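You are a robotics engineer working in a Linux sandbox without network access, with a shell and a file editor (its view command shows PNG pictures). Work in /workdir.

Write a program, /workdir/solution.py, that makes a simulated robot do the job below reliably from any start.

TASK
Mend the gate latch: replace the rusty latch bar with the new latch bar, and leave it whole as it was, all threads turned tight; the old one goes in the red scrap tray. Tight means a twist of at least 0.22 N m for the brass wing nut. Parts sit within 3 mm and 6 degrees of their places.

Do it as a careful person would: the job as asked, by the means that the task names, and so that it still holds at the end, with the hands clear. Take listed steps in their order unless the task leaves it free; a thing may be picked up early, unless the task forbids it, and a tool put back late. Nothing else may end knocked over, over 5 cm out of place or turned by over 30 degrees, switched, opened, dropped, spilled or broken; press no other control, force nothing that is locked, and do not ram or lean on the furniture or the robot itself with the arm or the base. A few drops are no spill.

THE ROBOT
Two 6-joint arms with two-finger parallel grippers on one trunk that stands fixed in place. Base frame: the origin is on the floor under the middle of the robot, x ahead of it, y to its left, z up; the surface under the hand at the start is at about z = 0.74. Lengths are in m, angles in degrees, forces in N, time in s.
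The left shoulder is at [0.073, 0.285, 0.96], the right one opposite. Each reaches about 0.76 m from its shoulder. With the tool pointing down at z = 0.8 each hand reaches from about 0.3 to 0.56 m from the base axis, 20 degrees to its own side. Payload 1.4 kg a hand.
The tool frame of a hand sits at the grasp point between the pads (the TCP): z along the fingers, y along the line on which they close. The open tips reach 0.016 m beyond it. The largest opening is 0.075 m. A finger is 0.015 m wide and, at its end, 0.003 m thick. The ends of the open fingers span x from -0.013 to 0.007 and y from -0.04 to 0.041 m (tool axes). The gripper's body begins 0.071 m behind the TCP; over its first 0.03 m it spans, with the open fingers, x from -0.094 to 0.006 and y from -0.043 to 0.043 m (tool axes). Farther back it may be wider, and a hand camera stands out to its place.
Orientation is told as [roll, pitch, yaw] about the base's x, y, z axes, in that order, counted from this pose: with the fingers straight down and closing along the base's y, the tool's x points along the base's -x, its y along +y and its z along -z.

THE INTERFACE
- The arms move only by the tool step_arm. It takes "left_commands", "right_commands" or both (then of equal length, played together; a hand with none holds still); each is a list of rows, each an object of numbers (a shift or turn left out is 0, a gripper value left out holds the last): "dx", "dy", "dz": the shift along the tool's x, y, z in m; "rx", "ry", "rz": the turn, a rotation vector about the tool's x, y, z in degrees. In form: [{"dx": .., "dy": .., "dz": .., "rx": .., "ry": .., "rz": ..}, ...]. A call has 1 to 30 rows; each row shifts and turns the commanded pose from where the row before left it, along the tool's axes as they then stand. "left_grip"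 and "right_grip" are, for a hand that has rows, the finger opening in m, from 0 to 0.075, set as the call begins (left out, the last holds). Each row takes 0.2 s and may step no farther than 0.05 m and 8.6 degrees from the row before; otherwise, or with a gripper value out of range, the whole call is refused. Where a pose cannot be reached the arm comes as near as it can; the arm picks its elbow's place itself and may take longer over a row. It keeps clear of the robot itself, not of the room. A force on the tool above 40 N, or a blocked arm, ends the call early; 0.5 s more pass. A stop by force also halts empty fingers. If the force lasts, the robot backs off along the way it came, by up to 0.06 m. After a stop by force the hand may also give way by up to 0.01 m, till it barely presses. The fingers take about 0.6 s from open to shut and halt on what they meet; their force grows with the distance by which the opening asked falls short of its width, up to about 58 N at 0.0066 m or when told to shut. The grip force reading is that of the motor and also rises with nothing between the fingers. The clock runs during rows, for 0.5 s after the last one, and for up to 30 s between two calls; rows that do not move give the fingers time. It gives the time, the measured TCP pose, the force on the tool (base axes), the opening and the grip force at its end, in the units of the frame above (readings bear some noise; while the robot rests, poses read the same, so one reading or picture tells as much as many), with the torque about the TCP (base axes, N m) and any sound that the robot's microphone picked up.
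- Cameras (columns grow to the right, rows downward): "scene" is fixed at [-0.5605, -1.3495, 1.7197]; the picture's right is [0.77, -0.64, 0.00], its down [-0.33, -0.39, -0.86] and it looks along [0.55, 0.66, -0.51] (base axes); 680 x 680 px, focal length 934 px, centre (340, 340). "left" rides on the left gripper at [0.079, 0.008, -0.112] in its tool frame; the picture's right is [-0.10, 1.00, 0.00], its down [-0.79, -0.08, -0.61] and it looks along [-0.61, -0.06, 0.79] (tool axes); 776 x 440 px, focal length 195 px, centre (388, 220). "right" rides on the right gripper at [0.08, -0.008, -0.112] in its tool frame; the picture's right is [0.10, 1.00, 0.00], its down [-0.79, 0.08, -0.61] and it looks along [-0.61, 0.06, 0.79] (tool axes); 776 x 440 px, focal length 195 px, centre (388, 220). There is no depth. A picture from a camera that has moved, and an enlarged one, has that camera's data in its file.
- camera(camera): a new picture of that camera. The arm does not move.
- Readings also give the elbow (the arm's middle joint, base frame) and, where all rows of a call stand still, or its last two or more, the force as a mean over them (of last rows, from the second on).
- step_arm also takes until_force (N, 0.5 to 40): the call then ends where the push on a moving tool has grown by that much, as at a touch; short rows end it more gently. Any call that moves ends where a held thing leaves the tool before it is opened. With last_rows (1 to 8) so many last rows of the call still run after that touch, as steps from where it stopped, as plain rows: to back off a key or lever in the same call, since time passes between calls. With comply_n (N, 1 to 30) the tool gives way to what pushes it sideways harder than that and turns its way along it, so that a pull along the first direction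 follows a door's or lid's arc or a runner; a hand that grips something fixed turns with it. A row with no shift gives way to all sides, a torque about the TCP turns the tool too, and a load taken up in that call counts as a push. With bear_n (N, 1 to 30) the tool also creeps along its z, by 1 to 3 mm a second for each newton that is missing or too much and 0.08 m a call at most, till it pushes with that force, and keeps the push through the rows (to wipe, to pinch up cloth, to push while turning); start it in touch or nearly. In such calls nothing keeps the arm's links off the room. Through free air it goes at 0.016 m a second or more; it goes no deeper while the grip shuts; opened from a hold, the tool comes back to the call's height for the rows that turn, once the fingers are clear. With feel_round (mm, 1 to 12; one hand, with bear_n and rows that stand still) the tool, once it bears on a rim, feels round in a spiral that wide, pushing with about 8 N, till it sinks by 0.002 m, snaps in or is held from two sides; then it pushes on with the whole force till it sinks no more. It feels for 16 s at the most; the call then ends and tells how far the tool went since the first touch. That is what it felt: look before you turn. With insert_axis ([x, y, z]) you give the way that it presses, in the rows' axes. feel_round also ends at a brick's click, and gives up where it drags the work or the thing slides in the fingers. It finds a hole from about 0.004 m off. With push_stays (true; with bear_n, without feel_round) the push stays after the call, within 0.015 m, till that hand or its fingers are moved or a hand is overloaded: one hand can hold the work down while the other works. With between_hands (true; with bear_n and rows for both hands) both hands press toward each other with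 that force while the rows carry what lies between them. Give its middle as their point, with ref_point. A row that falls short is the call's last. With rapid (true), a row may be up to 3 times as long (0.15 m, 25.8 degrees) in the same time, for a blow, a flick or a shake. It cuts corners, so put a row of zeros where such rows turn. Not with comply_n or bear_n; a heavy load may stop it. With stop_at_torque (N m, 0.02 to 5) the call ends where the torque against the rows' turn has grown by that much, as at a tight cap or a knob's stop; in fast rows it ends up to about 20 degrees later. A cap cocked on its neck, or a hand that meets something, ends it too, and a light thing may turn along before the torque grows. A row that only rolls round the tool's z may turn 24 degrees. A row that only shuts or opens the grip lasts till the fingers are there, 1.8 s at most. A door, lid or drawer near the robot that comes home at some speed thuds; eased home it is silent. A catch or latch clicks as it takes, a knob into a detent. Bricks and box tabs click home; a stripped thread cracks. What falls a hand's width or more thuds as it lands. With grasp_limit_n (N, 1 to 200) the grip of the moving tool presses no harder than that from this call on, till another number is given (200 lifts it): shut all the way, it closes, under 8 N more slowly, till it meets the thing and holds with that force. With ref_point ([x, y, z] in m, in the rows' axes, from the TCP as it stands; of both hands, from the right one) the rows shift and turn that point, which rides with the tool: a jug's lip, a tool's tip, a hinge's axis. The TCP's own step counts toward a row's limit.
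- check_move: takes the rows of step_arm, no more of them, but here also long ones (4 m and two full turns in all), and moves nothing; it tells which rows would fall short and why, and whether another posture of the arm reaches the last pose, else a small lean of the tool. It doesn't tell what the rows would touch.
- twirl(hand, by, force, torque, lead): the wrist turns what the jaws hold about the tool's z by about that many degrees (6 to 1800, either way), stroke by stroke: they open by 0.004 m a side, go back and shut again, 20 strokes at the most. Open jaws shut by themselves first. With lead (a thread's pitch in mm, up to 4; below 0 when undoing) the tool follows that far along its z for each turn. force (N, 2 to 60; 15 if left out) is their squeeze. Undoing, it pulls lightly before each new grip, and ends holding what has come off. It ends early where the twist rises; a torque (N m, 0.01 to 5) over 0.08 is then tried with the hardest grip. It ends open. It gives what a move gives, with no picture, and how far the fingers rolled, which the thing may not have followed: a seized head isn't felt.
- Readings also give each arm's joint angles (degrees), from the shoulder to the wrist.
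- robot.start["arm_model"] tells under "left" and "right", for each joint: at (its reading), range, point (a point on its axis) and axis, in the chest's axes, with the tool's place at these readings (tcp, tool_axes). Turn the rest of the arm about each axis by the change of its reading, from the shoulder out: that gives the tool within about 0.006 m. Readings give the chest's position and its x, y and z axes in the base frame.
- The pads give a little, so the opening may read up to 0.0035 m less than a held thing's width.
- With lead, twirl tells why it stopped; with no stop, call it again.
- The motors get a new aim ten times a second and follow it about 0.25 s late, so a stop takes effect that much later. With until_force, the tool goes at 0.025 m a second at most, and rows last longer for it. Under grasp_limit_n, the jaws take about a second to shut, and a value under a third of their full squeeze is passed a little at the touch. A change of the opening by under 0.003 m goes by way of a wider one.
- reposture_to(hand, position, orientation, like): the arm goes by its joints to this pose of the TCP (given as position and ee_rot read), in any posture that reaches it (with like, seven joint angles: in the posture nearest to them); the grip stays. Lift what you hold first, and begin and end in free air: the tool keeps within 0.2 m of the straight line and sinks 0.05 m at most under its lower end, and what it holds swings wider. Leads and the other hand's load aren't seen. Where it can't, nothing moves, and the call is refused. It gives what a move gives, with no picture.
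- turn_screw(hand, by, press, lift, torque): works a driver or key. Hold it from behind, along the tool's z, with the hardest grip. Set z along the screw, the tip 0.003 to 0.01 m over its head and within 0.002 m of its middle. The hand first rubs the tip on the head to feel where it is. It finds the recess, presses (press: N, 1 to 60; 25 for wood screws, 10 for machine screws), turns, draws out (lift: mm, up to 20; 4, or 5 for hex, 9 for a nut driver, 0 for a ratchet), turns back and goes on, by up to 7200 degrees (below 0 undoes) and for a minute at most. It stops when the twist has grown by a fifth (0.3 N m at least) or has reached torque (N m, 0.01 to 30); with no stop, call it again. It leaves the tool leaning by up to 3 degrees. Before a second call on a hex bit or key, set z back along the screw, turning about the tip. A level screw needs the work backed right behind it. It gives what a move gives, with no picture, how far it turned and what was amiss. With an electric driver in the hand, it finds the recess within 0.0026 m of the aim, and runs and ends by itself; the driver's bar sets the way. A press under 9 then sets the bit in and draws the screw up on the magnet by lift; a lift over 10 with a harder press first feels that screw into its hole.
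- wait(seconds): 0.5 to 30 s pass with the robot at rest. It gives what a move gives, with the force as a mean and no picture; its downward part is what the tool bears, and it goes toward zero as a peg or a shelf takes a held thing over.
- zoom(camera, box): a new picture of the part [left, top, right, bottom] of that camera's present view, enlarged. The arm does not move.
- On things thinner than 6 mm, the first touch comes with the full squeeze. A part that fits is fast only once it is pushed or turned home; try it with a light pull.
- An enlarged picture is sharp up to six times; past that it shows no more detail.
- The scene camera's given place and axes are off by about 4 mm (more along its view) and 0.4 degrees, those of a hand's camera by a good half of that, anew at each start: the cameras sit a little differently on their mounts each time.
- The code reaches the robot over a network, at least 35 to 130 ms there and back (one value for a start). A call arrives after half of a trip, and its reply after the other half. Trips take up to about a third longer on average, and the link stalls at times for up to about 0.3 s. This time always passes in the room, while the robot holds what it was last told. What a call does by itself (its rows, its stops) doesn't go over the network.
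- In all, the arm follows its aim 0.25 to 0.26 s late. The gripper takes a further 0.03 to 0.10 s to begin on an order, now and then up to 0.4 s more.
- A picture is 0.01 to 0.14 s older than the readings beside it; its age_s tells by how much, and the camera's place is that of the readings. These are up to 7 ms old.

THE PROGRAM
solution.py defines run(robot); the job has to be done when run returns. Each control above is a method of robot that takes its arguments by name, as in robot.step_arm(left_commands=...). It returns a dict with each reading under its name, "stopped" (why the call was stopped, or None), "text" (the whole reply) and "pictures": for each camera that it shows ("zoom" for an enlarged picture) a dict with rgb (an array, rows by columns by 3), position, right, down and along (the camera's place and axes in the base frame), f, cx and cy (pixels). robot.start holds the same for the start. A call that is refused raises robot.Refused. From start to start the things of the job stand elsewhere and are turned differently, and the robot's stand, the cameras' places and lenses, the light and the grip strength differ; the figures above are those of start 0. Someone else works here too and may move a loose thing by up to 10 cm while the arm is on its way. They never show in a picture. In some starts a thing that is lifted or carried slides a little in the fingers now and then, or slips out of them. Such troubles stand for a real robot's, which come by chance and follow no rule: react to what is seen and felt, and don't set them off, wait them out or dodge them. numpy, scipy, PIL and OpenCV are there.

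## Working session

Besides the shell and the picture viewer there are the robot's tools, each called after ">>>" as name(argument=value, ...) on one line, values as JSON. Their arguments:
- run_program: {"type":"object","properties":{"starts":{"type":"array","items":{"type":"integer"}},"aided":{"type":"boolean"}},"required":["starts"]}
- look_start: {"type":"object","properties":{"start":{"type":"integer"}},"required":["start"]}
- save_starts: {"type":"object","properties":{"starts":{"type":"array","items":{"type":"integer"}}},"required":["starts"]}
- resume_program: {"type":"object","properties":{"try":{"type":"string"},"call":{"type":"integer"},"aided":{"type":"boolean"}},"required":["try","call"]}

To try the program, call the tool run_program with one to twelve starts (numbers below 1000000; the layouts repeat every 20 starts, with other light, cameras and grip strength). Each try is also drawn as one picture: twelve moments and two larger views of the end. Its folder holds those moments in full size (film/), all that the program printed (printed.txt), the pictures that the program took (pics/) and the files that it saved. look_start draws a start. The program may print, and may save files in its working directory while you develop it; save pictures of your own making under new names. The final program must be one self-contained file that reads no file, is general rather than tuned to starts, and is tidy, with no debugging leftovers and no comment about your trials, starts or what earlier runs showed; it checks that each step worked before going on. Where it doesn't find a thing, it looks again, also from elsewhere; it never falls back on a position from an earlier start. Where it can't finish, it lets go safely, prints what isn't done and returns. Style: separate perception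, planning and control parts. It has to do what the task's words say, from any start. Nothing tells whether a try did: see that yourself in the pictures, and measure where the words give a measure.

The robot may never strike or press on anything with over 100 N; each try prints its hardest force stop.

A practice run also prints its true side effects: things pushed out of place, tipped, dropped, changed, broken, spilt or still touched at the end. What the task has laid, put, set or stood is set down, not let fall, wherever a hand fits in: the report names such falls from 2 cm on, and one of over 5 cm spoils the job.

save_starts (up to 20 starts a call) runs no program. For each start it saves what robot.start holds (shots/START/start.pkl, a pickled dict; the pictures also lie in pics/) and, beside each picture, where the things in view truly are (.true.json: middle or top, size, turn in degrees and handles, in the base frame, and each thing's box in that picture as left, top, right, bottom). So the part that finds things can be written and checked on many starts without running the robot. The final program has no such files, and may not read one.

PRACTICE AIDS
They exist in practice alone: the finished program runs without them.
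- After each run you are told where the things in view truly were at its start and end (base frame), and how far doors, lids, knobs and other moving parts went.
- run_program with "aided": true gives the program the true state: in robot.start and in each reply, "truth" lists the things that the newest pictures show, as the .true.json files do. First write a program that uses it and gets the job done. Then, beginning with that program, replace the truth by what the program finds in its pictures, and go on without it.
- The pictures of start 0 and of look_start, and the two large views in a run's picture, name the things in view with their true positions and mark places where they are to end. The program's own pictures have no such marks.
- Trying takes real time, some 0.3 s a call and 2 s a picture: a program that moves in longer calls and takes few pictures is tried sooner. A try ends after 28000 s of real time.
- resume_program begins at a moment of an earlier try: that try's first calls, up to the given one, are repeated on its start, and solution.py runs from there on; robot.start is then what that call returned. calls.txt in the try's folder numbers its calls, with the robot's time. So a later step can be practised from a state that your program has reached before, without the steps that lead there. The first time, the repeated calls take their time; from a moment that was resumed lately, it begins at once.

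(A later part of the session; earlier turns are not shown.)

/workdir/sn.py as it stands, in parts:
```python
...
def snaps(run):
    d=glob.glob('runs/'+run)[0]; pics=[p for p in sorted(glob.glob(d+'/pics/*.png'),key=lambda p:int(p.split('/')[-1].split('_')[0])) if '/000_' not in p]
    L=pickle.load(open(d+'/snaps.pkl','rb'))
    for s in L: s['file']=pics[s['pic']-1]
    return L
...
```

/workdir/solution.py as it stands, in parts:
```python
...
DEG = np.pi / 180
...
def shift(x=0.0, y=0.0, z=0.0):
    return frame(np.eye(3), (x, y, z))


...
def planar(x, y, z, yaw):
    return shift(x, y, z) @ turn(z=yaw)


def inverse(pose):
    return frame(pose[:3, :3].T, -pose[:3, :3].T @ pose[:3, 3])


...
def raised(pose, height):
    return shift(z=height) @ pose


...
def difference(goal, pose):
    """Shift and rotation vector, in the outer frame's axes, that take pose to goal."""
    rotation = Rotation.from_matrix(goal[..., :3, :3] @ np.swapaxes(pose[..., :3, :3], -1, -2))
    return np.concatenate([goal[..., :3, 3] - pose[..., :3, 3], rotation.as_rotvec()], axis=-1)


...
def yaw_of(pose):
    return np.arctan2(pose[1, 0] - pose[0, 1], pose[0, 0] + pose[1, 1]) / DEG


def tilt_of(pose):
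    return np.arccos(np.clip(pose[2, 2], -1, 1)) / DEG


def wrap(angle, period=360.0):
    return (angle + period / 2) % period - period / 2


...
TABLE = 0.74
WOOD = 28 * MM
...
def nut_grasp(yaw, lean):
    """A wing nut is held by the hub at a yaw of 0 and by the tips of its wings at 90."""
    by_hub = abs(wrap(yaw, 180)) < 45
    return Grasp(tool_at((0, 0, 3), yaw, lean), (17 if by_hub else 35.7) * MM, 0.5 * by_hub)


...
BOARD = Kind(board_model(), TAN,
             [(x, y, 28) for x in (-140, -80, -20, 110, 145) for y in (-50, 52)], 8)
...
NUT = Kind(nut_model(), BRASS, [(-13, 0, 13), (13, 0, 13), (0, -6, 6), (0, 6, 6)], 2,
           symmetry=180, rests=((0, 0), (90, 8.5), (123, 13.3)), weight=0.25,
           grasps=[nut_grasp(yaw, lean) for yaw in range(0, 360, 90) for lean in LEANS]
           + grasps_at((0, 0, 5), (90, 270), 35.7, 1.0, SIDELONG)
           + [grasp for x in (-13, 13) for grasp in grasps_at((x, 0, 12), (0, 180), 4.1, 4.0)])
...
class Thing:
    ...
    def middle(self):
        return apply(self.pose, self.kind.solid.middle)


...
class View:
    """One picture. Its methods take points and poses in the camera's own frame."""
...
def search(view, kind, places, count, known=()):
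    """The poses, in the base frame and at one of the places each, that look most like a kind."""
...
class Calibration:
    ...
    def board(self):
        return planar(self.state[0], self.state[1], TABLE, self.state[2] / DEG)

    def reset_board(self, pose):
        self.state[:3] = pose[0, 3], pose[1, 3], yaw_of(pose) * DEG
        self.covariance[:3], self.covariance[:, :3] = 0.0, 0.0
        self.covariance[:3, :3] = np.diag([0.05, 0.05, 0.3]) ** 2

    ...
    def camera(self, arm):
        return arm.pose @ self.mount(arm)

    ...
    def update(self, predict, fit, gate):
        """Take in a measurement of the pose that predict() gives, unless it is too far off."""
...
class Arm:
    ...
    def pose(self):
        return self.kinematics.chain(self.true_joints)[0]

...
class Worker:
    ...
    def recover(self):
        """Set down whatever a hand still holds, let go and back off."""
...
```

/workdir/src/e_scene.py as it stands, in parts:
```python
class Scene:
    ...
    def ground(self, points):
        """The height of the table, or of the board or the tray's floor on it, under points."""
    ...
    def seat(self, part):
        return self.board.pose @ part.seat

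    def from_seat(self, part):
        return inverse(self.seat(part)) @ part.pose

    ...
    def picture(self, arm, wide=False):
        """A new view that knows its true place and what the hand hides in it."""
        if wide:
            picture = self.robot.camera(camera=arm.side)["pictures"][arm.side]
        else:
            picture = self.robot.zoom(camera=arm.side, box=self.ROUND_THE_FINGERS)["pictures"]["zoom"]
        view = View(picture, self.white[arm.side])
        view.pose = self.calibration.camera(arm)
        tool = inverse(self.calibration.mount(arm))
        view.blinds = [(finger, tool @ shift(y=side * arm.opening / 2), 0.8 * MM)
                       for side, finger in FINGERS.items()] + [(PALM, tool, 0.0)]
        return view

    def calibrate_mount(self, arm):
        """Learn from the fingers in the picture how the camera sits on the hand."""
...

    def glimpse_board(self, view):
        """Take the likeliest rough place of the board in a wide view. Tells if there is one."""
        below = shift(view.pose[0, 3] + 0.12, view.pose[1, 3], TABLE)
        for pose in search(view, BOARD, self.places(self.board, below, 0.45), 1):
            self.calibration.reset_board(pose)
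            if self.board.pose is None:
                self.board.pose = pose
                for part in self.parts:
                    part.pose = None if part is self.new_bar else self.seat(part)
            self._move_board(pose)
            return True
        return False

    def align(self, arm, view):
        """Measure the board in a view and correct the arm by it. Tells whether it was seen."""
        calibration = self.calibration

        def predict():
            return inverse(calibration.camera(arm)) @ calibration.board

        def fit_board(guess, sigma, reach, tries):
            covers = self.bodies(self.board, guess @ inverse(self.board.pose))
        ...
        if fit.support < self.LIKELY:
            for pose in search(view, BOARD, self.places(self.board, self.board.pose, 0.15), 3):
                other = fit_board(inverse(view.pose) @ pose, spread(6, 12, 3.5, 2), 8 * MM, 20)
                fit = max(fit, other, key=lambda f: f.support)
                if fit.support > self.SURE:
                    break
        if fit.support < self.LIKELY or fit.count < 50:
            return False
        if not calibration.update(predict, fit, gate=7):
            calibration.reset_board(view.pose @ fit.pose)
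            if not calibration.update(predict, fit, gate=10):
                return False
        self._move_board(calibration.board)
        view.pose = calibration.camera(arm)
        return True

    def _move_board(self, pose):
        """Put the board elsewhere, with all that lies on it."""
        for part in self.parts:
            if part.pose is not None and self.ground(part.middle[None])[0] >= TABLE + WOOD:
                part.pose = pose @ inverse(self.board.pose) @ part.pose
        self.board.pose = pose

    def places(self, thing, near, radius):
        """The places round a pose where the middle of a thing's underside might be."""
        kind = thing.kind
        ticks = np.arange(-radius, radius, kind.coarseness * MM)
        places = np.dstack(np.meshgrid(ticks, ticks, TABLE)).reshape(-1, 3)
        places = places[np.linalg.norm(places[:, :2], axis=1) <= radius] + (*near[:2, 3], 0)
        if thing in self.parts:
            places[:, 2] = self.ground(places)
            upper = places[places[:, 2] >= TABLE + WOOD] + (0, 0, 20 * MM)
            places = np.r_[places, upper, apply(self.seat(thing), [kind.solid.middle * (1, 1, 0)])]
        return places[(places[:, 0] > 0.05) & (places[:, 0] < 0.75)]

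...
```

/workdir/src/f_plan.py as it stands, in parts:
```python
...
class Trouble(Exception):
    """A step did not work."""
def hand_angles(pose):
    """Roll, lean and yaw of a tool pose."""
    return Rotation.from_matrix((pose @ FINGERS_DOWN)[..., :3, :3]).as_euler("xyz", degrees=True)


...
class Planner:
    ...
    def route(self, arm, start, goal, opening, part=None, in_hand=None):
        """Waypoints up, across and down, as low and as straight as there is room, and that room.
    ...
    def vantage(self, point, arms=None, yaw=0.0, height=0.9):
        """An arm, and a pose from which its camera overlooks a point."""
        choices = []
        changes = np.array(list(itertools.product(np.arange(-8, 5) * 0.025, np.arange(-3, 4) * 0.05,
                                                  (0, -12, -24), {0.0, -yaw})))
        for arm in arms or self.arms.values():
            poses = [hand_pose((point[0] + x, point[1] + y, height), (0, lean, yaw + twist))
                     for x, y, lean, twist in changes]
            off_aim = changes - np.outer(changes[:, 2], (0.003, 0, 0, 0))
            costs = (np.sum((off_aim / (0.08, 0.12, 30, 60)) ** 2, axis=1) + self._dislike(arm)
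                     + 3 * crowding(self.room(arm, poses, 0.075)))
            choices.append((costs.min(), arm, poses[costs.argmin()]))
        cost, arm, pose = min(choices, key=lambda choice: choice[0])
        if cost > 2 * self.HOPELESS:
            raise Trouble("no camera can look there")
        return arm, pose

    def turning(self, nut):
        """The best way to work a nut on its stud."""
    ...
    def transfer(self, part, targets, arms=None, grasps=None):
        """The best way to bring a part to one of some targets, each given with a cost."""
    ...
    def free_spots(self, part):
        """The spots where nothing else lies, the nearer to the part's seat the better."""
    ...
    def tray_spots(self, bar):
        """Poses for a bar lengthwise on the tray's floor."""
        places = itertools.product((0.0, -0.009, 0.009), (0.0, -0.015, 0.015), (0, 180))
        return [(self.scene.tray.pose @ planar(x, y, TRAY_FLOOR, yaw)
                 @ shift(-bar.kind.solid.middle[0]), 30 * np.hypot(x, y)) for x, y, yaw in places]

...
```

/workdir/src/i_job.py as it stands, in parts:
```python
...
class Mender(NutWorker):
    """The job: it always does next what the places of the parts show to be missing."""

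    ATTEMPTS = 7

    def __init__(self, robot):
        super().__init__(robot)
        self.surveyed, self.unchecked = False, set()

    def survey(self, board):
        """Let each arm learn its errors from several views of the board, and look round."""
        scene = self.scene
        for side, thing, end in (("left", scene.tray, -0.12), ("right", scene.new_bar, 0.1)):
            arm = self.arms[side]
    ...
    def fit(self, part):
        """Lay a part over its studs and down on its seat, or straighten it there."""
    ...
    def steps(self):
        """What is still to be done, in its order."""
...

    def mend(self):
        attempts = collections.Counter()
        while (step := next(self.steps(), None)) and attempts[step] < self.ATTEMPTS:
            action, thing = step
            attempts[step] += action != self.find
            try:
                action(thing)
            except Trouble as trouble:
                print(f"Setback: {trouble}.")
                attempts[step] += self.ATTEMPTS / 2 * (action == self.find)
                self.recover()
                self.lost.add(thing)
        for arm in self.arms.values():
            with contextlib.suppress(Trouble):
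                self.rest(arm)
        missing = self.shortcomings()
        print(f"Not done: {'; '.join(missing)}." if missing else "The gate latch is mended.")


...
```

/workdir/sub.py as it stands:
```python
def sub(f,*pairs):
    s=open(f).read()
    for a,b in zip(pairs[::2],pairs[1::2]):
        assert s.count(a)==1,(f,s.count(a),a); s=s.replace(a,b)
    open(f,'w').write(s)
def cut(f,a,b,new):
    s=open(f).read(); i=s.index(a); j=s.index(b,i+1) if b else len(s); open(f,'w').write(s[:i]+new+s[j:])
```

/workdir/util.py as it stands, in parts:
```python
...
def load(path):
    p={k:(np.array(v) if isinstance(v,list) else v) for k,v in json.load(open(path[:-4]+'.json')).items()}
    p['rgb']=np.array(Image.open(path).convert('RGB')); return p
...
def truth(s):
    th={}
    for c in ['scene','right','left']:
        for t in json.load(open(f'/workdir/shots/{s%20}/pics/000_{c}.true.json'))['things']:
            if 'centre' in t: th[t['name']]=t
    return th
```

View /workdir/start0/pics/000_scene.png

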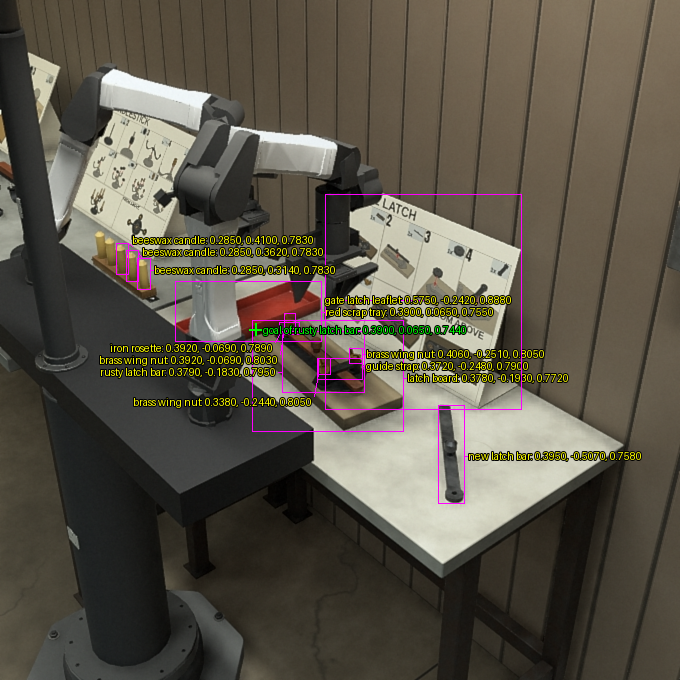

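```bash
cd /workdir && ls src_v1 && sed -n 1,140p src_v1/h_job.py; grep -n "def survey" -A45 src_v1/*.py | head -80
```

```text
a_geometry.py
b_models.py
c_fit.py
d_scene.py
e_scene.py
f_plan.py
g_arm.py
h_job.py
class Worker:
    """Looking, taking and putting, with one arm at a time."""

    def __init__(self, robot):
        self.robot = robot
        self.scene = Scene(robot)
        self.arms = {side: Arm(robot, side, self.scene.calibration) for side in Calibration.SIDES}
        self.planner = Planner(self.scene, self.arms)
        self.resting = set()

    def travel(self, arm, goal, grip=None):
        """Bring a hand to a pose by a free way, after the other has made room."""
        for other in self.arms.values():
            if other is not arm:
                self.rest(other)
        self.resting.discard(arm)
        self.planner.active = arm
        self._go(arm, goal, grip)

    def rest(self, arm):
        if arm not in self.resting:
            self._go(arm, Planner.RESTS[arm.side])
            self.resting.add(arm)

    def _go(self, arm, goal, grip=None):
        change = difference(goal, arm.aim)
        way = []
        if np.linalg.norm(change[:2]) > 0.012 or np.linalg.norm(change[3:]) > 8 * DEG:
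            way, _ = self.planner.route(arm, arm.aim, goal, grip or arm.opening, arm.held, arm.in_hand)
        if arm.held:
            arm.move(way + [goal], stride=0.015, swing=6)
        else:
            arm.move(way + [goal], grip, stride=0.035, swing=12)

    def look(self, arm, wide=False):
        """A picture, by which the arm is corrected if it is over the board."""
        view = self.scene.picture(arm, wide)
        over = np.abs(apply(inverse(self.scene.board.pose), arm.pose[:3, 3])[:2]) < (0.17, 0.1)
        if over.all() and not self.scene.align(arm, view):
            raise Trouble("the latch board is not where it was")
        return view

    def overlook(self, point, arms=None, yaw=0.0, height=0.9):
        arm, pose = self.planner.vantage(point, arms, yaw, height)
        self.travel(arm, pose, 0.075)
        return arm

    def find(self, thing):
        """Search for a thing where it was, and then all over the table."""
        middle = self.scene.board.pose[:3, 3]
        points = [] if thing.pose is None else [apply(thing.pose, np.multiply(thing.kind.handle, MM))]
        points += [middle + (x, y, 0) for x in (0, 0.12, -0.1) for y in (-0.3, 0, 0.27, -0.15, 0.14)]
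        for point in points:
            arm = self.overlook(point)
            for wide in (False, True):
                if self.scene.seek(self.look(arm, wide), thing, shift(*point), 0.2 + 0.1 * wide):
                    return
        raise Trouble(f"the {thing.name} is nowhere to be seen")

    def hover(self, arm, part, grasp):
        """Go over a part and measure it. Tells whether it still lies where it was thought."""
        thought = part.pose
        self.travel(arm, raised(thought @ grasp, Planner.HOVER), part.kind.opening * MM)
        if not self.scene.measure(self.look(arm), part):
            self.find(part)
            return False
        return apart(thought, part.pose, part.kind.solid.extremes) < 0.012

    def close_in(self, arm, part, grasp):
        """Lower the open fingers round a part that has just been measured."""
        goal = part.pose @ grasp
        arm.move([raised(goal, 22 * MM), goal], stride=0.008)
        if not self.scene.measure(self.look(arm), part, spread(1.5, 1, 1, 2)):
            raise Trouble(f"the {part.name} is not between the fingers")
        arm.settle(part.pose @ grasp, 1.0 * MM, tries=3)

    def shut(self, arm, part, width):
        arm.grip(0.0)
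        if not -4.5 * MM < arm.opening - width < 2.5 * MM:
            raise Trouble(f"the fingers have not got the {part.name}")

    def carry(self, arm, part, height):
        """Lift what the fingers hold straight up."""
        arm.held, arm.in_hand, arm.weight = part, inverse(arm.pose) @ part.pose, part.kind.weight
        arm.follow(interpolate([arm.aim, raised(arm.aim, height)], 0.005))

    def take(self, part, targets, arms=None, grasps=None):
        """Pick up a part so that it can go to one of the targets() and return the plan."""
        for _ in range(4):
            plan = self.planner.transfer(part, targets(), arms, grasps)
            if self.hover(plan.arm, part, plan.grasp):
                self.close_in(plan.arm, part, plan.grasp)
                self.shut(plan.arm, part, plan.width)
                stud = TABLE + STUD_TOP - part.pose[2, 3] if self.scene.on_stud(part) else 0.0
                self.carry(plan.arm, part, stud + 0.012)
                self.check_hold(plan.arm)
                return plan
        raise Trouble(f"the {part.name} does not stay put")

    def check_hold(self, arm):
        """Measure how the held part sits in the fingers."""
        part, view = arm.held, self.look(arm)
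        if arm.opening < 8 * MM or not any(
                self.scene.measure(view, part, sigma, arm.pose @ arm.in_hand)
                for sigma in (spread(1.5, 1.5, 2, 2), spread(6, 6, 12, 8))):
            raise Trouble(f"the {part.name} has slipped in the fingers")
        arm.in_hand = inverse(arm.pose) @ part.pose
        return view

    def press_down(self, arm, goal):
        """Lower the hand to goal, and on till what it holds bears on something."""
        for depth in np.arange(3, 16, 2) * MM:
            arm.follow(interpolate([arm.aim, raised(goal, -depth)], 0.003))
            if arm.pose[2, 3] - arm.aim[2, 3] > 2.2 * MM:
                return
        raise Trouble(f"the {arm.held.name} has not touched down")

    def let_go(self, arm, opening):
        """Open the fingers where they are and draw them up."""
        arm.held, arm.in_hand, arm.weight = None, None, 0.0
        arm.follow([arm.pose])
        arm.grip(opening)
        arm.move([raised(arm.aim, Planner.HOVER)], stride=0.01)

    def put(self, arm, targets):
        """Set the held part down at the best of the targets()."""
        part = arm.held
        for _ in range(2):
            hold = [(inverse(arm.in_hand), arm.opening, 0.0)]
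            target = self.planner.transfer(part, targets(), [arm], hold).target
            self.travel(arm, raised(target @ inverse(arm.in_hand), 0.01 + 0.03 * (part.kind is RUSTY_BAR)))
            view = self.check_hold(arm)
            if part.kind is not RUSTY_BAR or self.tray_stays(arm, view):
                break
        self.press_down(arm, target @ inverse(arm.in_hand))
        self.let_go(arm, part.kind.opening * MM)
        if not self.scene.measure(self.look(arm), part):
            raise Trouble(f"the {part.name} does not lie where it was put")

    def tray_stays(self, arm, view):
src_v1/h_job.py:176:    def survey(self):
src_v1/h_job.py-177-        scene, right, left = self.scene, self.arms["right"], self.arms["left"]
src_v1/h_job.py-178-        for arm in (right, left):
src_v1/h_job.py-179-            scene.calibrate_mount(arm)
src_v1/h_job.py-180-        view = scene.picture(right, wide=True)
src_v1/h_job.py-181-        if not (scene.glimpse_board(view) and scene.align(right, view)):
src_v1/h_job.py-182-            raise Trouble("the latch board is nowhere to be seen")
src_v1/h_job.py-183-        scene.seek(view, scene.leaflet, shift(0.2) @ scene.board.pose, 0.2, 0.65)
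src_v1/h_job.py-184-        for arm, thing, end in ((left, scene.tray, -0.12), (right, scene.new_bar, 0.1)):
src_v1/h_job.py-185-            for yaw, height, share in ((0, 0.92, 1), (60, 0.87, 0.6), (-60, 0.87, 0.8), (0, 0.95, 1)):
src_v1/h_job.py-186-                self.overlook(apply(scene.board.pose, (end * share, 0, 0)), [arm], yaw, height)
src_v1/h_job.py-187-                self.look(arm)
src_v1/h_job.py-188-            view = self.look(arm, wide=True)
src_v1/h_job.py-189-            scene.seek(view, scene.leaflet, shift(0.2) @ scene.board.pose, 0.2, 0.82)
src_v1/h_job.py-190-            if not scene.seek(view, thing, arm.pose, 0.4):
src_v1/h_job.py-191-                self.find(thing)
src_v1/h_job.py-192-
src_v1/h_job.py-193-    def regrip(self, nut, plan, undoing):
src_v1/h_job.py-194-        """The grasp on a nut that leaves the longest stroke, its width, and the hand's yaw."""
src_v1/h_job.py-195-        wings = yaw_of(self.scene.from_seat(nut))
src_v1/h_job.py-196-        if undoing:
src_v1/h_job.py-197-            yaw = plan.low + (wings + 90 - plan.low) % plan.period
src_v1/h_job.py-198-        else:
src_v1/h_job.py-199-            yaw = plan.high - (plan.high - wings - 90) % plan.period
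src_v1/h_job.py-200-        width = NUT.grips[round((yaw - wings) / 90) % 4][1] * MM
src_v1/h_job.py-201-        return grasp_on(NUT, yaw - wings, plan.lean), width, yaw
src_v1/h_job.py-202-
src_v1/h_job.py-203-    def swing(self, nut, plan, yaws, heights, grip=None):
src_v1/h_job.py-204-        """Turn the hand round a nut's stud between two yaws and two heights over the seat."""
src_v1/h_job.py-205-        count = int(abs(yaws[1] - yaws[0]) / 15) + 2
src_v1/h_job.py-206-        plan.arm.follow([raised(self.scene.seat(nut), height) @ grasp_on(NUT, yaw, plan.lean) for
src_v1/h_job.py-207-                         yaw, height in np.linspace(*np.transpose([yaws, heights]), count)[1:]], grip)
src_v1/h_job.py-208-
src_v1/h_job.py-209-    def stroke(self, nut, plan, start, end, press=0.0):
src_v1/h_job.py-210-        """Turn the gripped nut along its thread."""
src_v1/h_job.py-211-        rise, height = PITCH * (end - start) / 360, self.scene.from_seat(nut)[2, 3] - press
src_v1/h_job.py-212-        self.swing(nut, plan, (start, end), (height, height + rise))
src_v1/h_job.py-213-        nut.pose = nut.pose @ planar(0, 0, rise, end - start)
src_v1/h_job.py-214-
src_v1/h_job.py-215-    def measure_on_stud(self, arm, nut):
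src_v1/h_job.py-216-        """Measure a nut on its stud and return its height over the seat."""
src_v1/h_job.py-217-        scene, view = self.scene, self.look(arm)
src_v1/h_job.py-218-        expected = scene.from_seat(nut)[2, 3]
src_v1/h_job.py-219-        if not scene.measure(view, nut, spread(0.5, 1, 1, 8)):
src_v1/h_job.py-220-            raise Trouble(f"the {nut.name} is not as it was left")
src_v1/h_job.py-221-        seen = scene.from_seat(nut)
```

```bash
cd /workdir && cat > /tmp/p.py <<'EOF'
import sys; sys.path.insert(0,'/workdir')
from sub import *
cut('src/e_scene.py','    def glimpse_board','    def align','''    def glimpse_board(self, view):
        """Take the likeliest rough place of the board in a wide view. Tells if there is one."""
        below = shift(view.pose[0, 3] + 0.12, view.pose[1, 3], TABLE)
        poses = search(view, BOARD, self.places(self.board, below, 0.45), 1)
        if poses and self.board.pose is None:
            self.board.pose = poses[0]
            for part in self.parts:
                part.pose = None if part is self.new_bar else self.seat(part)
        if poses:
            self._relocate_board(poses[0])
        return bool(poses)

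''')
cut('src/e_scene.py','        if not calibration.update(predict, fit, gate=7):','    def places','''        if not calibration.update(predict, fit, gate=7):
            self._relocate_board(view.pose @ fit.pose)
            if not calibration.update(predict, fit, gate=10):
                return False
        self._follow_board([self.tray, self.leaflet] + self.parts)
        view.pose = calibration.camera(arm)
        return True

    def _relocate_board(self, pose):
        """The board has been found elsewhere, with all that lies on it."""
        self.calibration.reset_board(pose)
        self._follow_board([part for part in self.parts if part.pose is not None
                            and self.ground(part.middle[None])[0] >= TABLE + WOOD])

    def _follow_board(self, things):
        """Take the board's newest estimate, and let some things keep their places beside it."""
        change = self.calibration.board @ inverse(self.board.pose)
        for thing in things:
            if thing.pose is not None:
                thing.pose = change @ thing.pose
        self.board.pose = self.calibration.board

''')
sub('src/e_scene.py','''        if wide:
            picture = self.robot.camera(camera=arm.side)["pictures"][arm.side]
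        else:
            picture = self.robot.zoom(camera=arm.side, box=self.ROUND_THE_FINGERS)["pictures"]["zoom"]
        view = View(picture, self.white[arm.side])
''','''        if wide:
            reply = self.robot.camera(camera=arm.side)
        else:
            reply = self.robot.zoom(camera=arm.side, box=self.ROUND_THE_FINGERS)
        view = View(reply["pictures"][arm.side if wide else "zoom"], self.white[arm.side])
''')
sub('src/f_plan.py','''        if cost > 2 * self.HOPELESS:
            raise Trouble("no camera can look there")
        return arm, pose
''','''        return arm, pose if cost < 2 * self.HOPELESS else arm.aim
''','"""An arm, and a pose from which its camera overlooks a point."""','"""An arm, and a pose from which it overlooks a point; without room, it stays."""')
cut('src/i_job.py','    def mend(self):','        for arm in self.arms.values():\n            with','''    def attempt(self, action, thing):
        """Do one step. If it fails, free the hands and have its thing looked for again."""
        try:
            action(thing)
        except Trouble as trouble:
            print(f"Setback: {trouble}.")
            self.recover()
            self.lost.add(thing)

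    def mend(self):
        for arm in self.arms.values():
            self.scene.calibrate_mount(arm)
        attempts = collections.Counter()
        while step := next(self.steps(), None):
            action, thing = step
            attempts[step] += 1
            if attempts[step] > (self.SEARCHES if action == self.find else self.ATTEMPTS):
                break
            self.attempt(action, thing)
            if thing not in self.lost:
                attempts[self.find, thing] = 0
''')
sub('src/i_job.py','    ATTEMPTS = 7\n','    ATTEMPTS = 7\n    SEARCHES = 3\n')
EOF
python3 /tmp/p.py
cat > dev.py <<'EOF'
import pickle as _pk, time as _time, traceback as _tb
np.set_printoptions(suppress=True, linewidth=170, precision=1)
U = np.array([1e3] * 3 + [1 / DEG] * 3)
_local = __import__('os').path.exists('mk.sh')
_out = open('/tmp/trace.txt' if _local else 'trace.txt', 'w')
class Spy:
    me = None
    def __init__(s, robot):
        s.r, s.start, s.Refused, s.log, s.n, s.clock, s.pics = robot, robot.start, robot.Refused, [], 0, 0, 0
        Spy.me = s; s.last = robot.start; s.notes = []; s.snaps = []
    def __getattr__(s, name):
        def call(**kw):
            o = getattr(s.r, name)(**kw); s.n += 1; s.last = o; s.pics += name in ('zoom', 'camera')
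            s.clock = o.get('clock', s.clock)
            s.log.append((name, kw, {k: v for k, v in o.items() if k != 'pictures'}))
            if name in ('step_arm', 'twirl', 'wait'):
                ex = [l for l in o['text'].split('\n') if not l.startswith(('left_', 'right_', 'chest', 'clock', 'left joints', 'right joints'))]
                if ex: say('!!', ex); s.notes.append(f'[{s.n}] !!' + ex[0][:50])
            return o
        return call
def say(*a):
    s = Spy.me
    print(f'[{s.n} {s.clock:.0f}s]' if s else '', *a, file=_out, flush=True)
def note(*a):
    say(*a)
    if Spy.me: Spy.me.notes.append(f'[{Spy.me.n}] ' + ' '.join(map(str, a)))
def hook(cls, name, after=None, before=None):
    f = getattr(cls, name)
    def g(*a, **k):
        if before: before(*a, **k)
        r = f(*a, **k)
        if after: after(r, *a, **k)
        return r
    setattr(cls, name, g)
TN = {'rusty bar': 'rusty latch bar', 'new bar': 'new latch bar', 'rosette': 'iron rosette', 'strap': 'guide strap', 'scrap tray': 'red scrap tray', 'leaflet': 'gate latch leaflet', 'latch board': 'latch board'}
def terr(sc, th):
    T = Spy.me.last.get('truth') if Spy.me else None
    if not T or th.pose is None: return ''
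    c = th.middle
    ts = [t for t in T if t['name'] == TN.get(th.name, 'brass wing nut') and 'centre' in t]
    if not ts: return ''
    t = min(ts, key=lambda t: np.linalg.norm(c - t['centre']))
    return f"err{(c - t['centre']) * 1e3} yaw{wrap(yaw_of(th.pose) - t.get('yaw', 0), 90):.1f} tilt{t.get('tilt')}"
def rel(sc, th):
    if th.pose is None: return None
    p = sc.from_seat(th) if th.seat is not None else th.pose
    return np.r_[p[:3, 3] * 1e3, tilt_of(p), yaw_of(p)]
_last = []
hook(Scene, '_judge', lambda r, *a, **k: _last.append((round(r.support, 2), r.count)))
def _snap(tag):
    def f(sc, view, th, *a, **k):
        s = Spy.me
        if s: s.snaps.append(dict(tag=tag, n=s.n, pic=s.pics, name=th.name, pose=view.pose, blinds=[b[1] for b in view.blinds], white=view.white, things={t.name: t.pose for t in sc.parts + [sc.board, sc.tray, sc.leaflet]}, args=a, truth=s.last.get('truth')))
    return f
def _m(tag):
    def f(r, sc, view, th, *a, **k):
        say(' ', tag, th.name, round(r, 2) if tag == 'seek' else r, sorted(_last)[::-1][:3], rel(sc, th), terr(sc, th)); _last.clear()
        if Spy.me: Spy.me.snaps[-1].update(ok=r, after=th.pose)
    return f
for _n in ('measure', 'seek'): hook(Scene, _n, _m(_n), _snap(_n))
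_upd = []
hook(Calibration, 'update', lambda r, c, p, fit, **k: _upd.append(f'{fit.support:.2f}/{fit.count}/{r}'))
def _al(r, sc, arm, view):
    say('  align', arm.side, r, _upd, rel(sc, sc.board), terr(sc, sc.board)); _upd.clear()
hook(Scene, 'align', _al)
hook(Arm, '_send', lambda r, a, poses, grip=None, **k: say('   arm', a.side[0], len(poses), 'at', np.r_[a.pose[:3, 3] * 1e3, hand_angles(a.pose)], 'off', difference(a.pose, a.aim) * U, f'o{a.opening * 1e3:.1f}', 'F', a.force, f'T{a.torque[2]:.2f}'))
for _n in ('recover', 'start_thread', 'grab', 'put', 'thread_on', 'press_down', 'let_go', 'lift', 'bring'):
    hook(Mender, _n, before=lambda s, *a, _n=_n, **k: say('--', _n, *[getattr(x, 'name', getattr(x, 'side', '')) for x in a]))
hook(Mender, 'attempt', before=lambda s, a, t: say('==', a.__name__, t.name))
hook(Mender, 'comes_off', lambda r, *a: say('  comes_off', r))
hook(Planner, 'turning', lambda r, *a, **k: say('  turning', *((r.arm.side, r.lean, r.period, f'{r.low:.0f} {r.high:.0f} c{r.cost:.1f}') if r else [None])))
hook(Planner, 'transfer', lambda r, s, part, *a, **k: say('  transfer', *((r.arm.side, hand_angles(part.pose @ r.grasp.pose), hand_angles(r.target @ r.grasp.pose), f'c{r.cost:.1f}') if r else [None])))
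hook(Trouble, '__init__', before=lambda s, *a: say('TROUBLE', *a))
def go(m):
    m.mend()
def run(robot):
    spy = Spy(robot); t0 = _time.process_time()
    if not _local: _pk.dump(robot.start, open('start.pkl', 'wb'))
    try:
        go(Mender(spy))
    except Exception:
        print(_tb.format_exc()[-700:])
    if not _local:
        _pk.dump(spy.log, open('log.pkl', 'wb')); _pk.dump(spy.snaps, open('snaps.pkl', 'wb'))
    print(' '.join(spy.notes)[-300:]); print(f'calls {spy.n} pics {spy.pics} clock {spy.clock} cpu {_time.process_time() - t0:.0f}')
EOF
sh mk.sh dev.py; sh mk.sh
cat > t16.py <<'EOF'
import pickle,time,sys
from solution import *
from util import truth
np.set_printoptions(suppress=True, linewidth=200, precision=0)
def setup(s):
    st=pickle.load(open(f'shots/{s%20}/start.pkl','rb')); T=truth(s)
    class R: start=st
    m=Mender(R); sc=m.scene
    P=lambda n,dx=0,dy=0:planar(*T[n]['centre'][:2],TABLE,T[n]['yaw']+dy)@shift(dx)
    sc.board.pose=P('latch board'); sc.leaflet.pose=P('gate latch leaflet'); sc.tray.pose=P('red scrap tray',0,90)
    for p in sc.parts: p.pose=sc.seat(p)
    sc.new_bar.pose=P('new latch bar',-.115); return m
def plan(m):
    sc=m.scene; pl=m.planner
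    def tr(p,tg,arms=None,gr=None):
        t=pl.transfer(p,tg,arms,gr)
        if not t: raise Trouble(p.name)
        pl.active=t.arm; g=t.grasp.pose; a,b=hand_angles(p.pose@g),hand_angles(t.target@g)
        if p.kind is NUT: print(f'>{(inverse(sc.board.pose)@t.target)[:2,3]*1e3}c{t.cost:.1f}',end=' ')
        else:
            w,r=pl.route(t.arm,p.pose@g,t.target@g,t.grasp.width,p,inverse(g))
            print(f'|{p.name[:3]} {t.arm.side[0]}{a[1]:.0f} y{a[2]:.0f}>{b[2]:.0f} c{t.cost:.1f}'+(f' r{r:.1f}' if r<.8 else '')+('*' if len(w)>2 else ''),end='')
        p.pose=t.target
    try:
        for n in sc.nuts:
            t=pl.turning(n); pl.active=t.arm; print(f'|{t.arm.side[0]}{t.lean} /{t.period} c{t.cost:.1f}',end=''); n.pose=raised(n.pose,.02); t.arm.held=n
            tr(n,pl.free_spots(n),[t.arm],[nut_grasp(t.high,t.lean)]); t.arm.held=None
        for p in(sc.strap,sc.rosette): tr(p,pl.free_spots(p))
        tr(sc.rusty_bar,pl.tray_spots(sc.rusty_bar)); tr(sc.new_bar,[(sc.seat(sc.new_bar),0)])
    except Trouble as e: print('FAIL',e,end='')
if __name__=='__main__':
  for s in map(int,sys.argv[1:]):
    t0=time.time(); print(s,end=''); plan(setup(s)); print(f' {time.time()-t0:.0f}s')
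EOF
sh par.sh t16.py
```

```text
0|r0 /180 c0.0>[-140.  -48.]c0.6 |r0 /180 c0.0>[-10. -48.]c0.6 |r0 /180 c0.0>[-75. -48.]c0.8 |str r0 y-6>-6 c0.2|ros r-8 y-29>-29 c0.5|rus r0 y24>-60 c0.5|new r0 y78>-66 c1.4 5s
1|r0 /180 c0.0>[-140.  -48.]c0.1 |r0 /180 c0.0>[-10. -48.]c0.6 |r0 /180 c0.0>[-10.  48.]c0.6 |str r0 y-22>-22 c0.2|ros r0 y0>0 c0.5|rus l-8 y-7>-75 c1.1|new r0 y77>-37 c1.0 5s
2|r0 /180 c0.0>[-140.  -48.]c0.6 |r0 /180 c0.0>[-10. -48.]c0.6 |r-16 /180 c0.9>[-75.  48.]c1.1 |str r-8 y3>3 c0.3|ros r-8 y-19>-19 c0.4|rus r0 y33>-60 c0.5|new r0 y69>-12 c0.4 5s
3|l-8 /90 c3.2>[-140.  -48.]c0.7 |r0 /180 c0.5>[-10. -48.]c0.6 |r-8 /180 c0.2>[-75. -48.]c0.9 |str r0 y-12>-12 c0.2|ros l-24 y-35>-35 c2.5|rus l0 y3>-75 c0.4|new r-8 y88>-27 c1.2* 6s
4|r0 /180 c0.1>[-140.   48.]c0.6 |r0 /180 c0.0>[-10. -48.]c0.6 |r0 /180 c0.0>[-10.  48.]c0.7 |str r0 y8>8 c0.2|ros r-8 y-15>-15 c0.3|rus l0 y-7>75 c0.9|new r0 y74>-7 c0.9 5s
5|r0 /180 c0.0>[-140.  -48.]c0.1 |r8 /90 c2.7>[-10. -48.]c0.7 |r0 /180 c0.0>[-10.  48.]c0.7 |str r-8 y-26>64 c1.6|ros r0 y-4>-4 c0.5|rus r0 y19>-45 c2.1 r0.7|new r0 y80>-41 c0.5* 5s
6|r0 /180 c0.0>[-140.  -48.]c0.6 |r0 /180 c0.0>[-10. -48.]c0.6 |r0 /180 c0.0>[-10.  48.]c0.6 |str r0 y2>2 c0.2|ros r-8 y-20>-20 c0.3|rus l0 y17>-75 c0.9|new r0 y-48>2 c0.6 5s
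7|r0 /180 c0.0>[-140.  -48.]c0.6 |r0 /180 c0.0>[-10. -48.]c0.6 |r0 /180 c0.0>[-10.  48.]c0.7 |str r0 y-20>-20 c0.2|ros r0 y2>2 c0.5|rus r-16 y-35>75 c2.2 r0.7|new r0 y70>-20 c0.3 5s
8|r0 /180 c0.0>[-140.   48.]c0.6 |r0 /180 c0.0>[-10. -48.]c0.8 |r0 /180 c0.0>[-10.  48.]c0.6 |str r0 y0>0 c0.2|ros r-8 y-22>-22 c0.4|rus r0 y-15>75 c0.4|new r0 y-85>15 c0.5* 6s
9|r-8 /180 c0.8>[-75.  48.]c0.7 |r0 /90 c2.5>[-10.  48.]c0.2 |r0 /180 c0.0>[-140.   48.]c0.9 |str r0 y8>8 c0.2|ros r8 y30>30 c0.6|rus r0 y53>-45 c2.2 r0.7|new r0 y-108>23 c0.8* 5s
10|r0 /180 c0.1>[-140.  -48.]c0.1 |r24 /90 c9.9>[-10. -48.]c1.5 |r0 /180 c0.0>[-10.  48.]c0.6 |str r0 y-21>69 c0.7|ros r8 y-44>-44 c0.6|rus l0 y-6>-75 c1.9|new r0 y53>-21 c0.7 5s
11|r0 /180 c0.1>[-140.  -48.]c0.6 |r0 /180 c0.0>[-10. -48.]c0.6 |r0 /180 c0.0>[-10.  48.]c0.7 |str r-8 y29>29 c0.4|ros r-8 y7>7 c0.3|rus l0 y14>75 c0.9|new r0 y61>14 c0.8 5s
12|r16 /90 c4.5>[-140.   48.]c0.4 |r0 /180 c0.0>[-10.  48.]c0.7 |r0 /180 c0.1>[-75.  48.]c0.8 |str r-8 y27>27 c0.4|ros r8 y4>4 c1.2|rus l0 y12>75 c1.9|new r0 y26>27 c0.6 5s
13|r0 /180 c0.0>[-140.  -48.]c0.6 |r0 /180 c0.0>[-10. -48.]c0.6 |r-8 /180 c0.2>[-10.  48.]c0.7 |str r0 y-2>-2 c0.2|ros r-8 y-25>-25 c0.4|rus l-24 y-17>75 c2.4|new r0 y75>-17 c0.9 5s
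14|r0 /180 c0.1>[-140.  -48.]c0.6 |r0 /180 c0.0>[-10. -48.]c0.6 |r-16 /180 c0.6>[-75. -48.]c1.1 |str r-8 y-2>-2 c0.3|ros l16 y66>66 c1.8|rus r0 y28>-60 c1.1|new r-8 y48>-32 c0.7* 5s
15|r0 /180 c0.0>[-140.  -48.]c0.1 |r0 /180 c1.4>[-10. -48.]c0.8 |r0 /180 c0.0>[-75. -48.]c0.8 |str r0 y-18>72 c0.5|ros r-24 y50>50 c2.0|rus r0 y27>-45 c2.1 r0.7|new r0 y65>-18 c0.3 4s
16|r-8 /180 c0.8>[-140.   48.]c0.8 |r0 /180 c0.0>[-10.  48.]c0.7 |r0 /180 c0.0>[-75.  48.]c0.8 |str r0 y16>16 c0.2|ros r8 y38>38 c0.7|rus l0 y1>75 c1.8|new r0 y68>1 c0.9 4s
17|r0 /180 c0.0>[-140.  -48.]c0.6 |r0 /180 c0.0>[-10. -48.]c0.6 |r0 /180 c0.0>[-10.  48.]c0.7 |str r0 y8>8 c0.2|ros r-8 y-15>-15 c0.3|rus r-16 y-7>75 c2.2 r0.7|new r0 y98>-7 c0.6 5s
18|r0 /180 c0.0>[-140.  -48.]c0.6 |r0 /180 c0.0>[-10. -48.]c0.6 |r0 /180 c0.0>[-10.  48.]c0.7 |str r0 y-5>-5 c0.2|ros r-8 y-28>-28 c0.4|rus r0 y25>-60 c0.5|new r0 y63>-20 c0.3 4s
19|r-8 /180 c0.2>[-140.   48.]c0.8 |r0 /180 c0.0>[-10. -48.]c0.7 |r-16 /180 c0.7>[-10.  48.]c1.0 |str r-8 y11>11 c0.4|ros r-8 y-11>-11 c0.3|rus l0 y-4>75 c0.9|new r0 y64>-4 c0.8 5s
```

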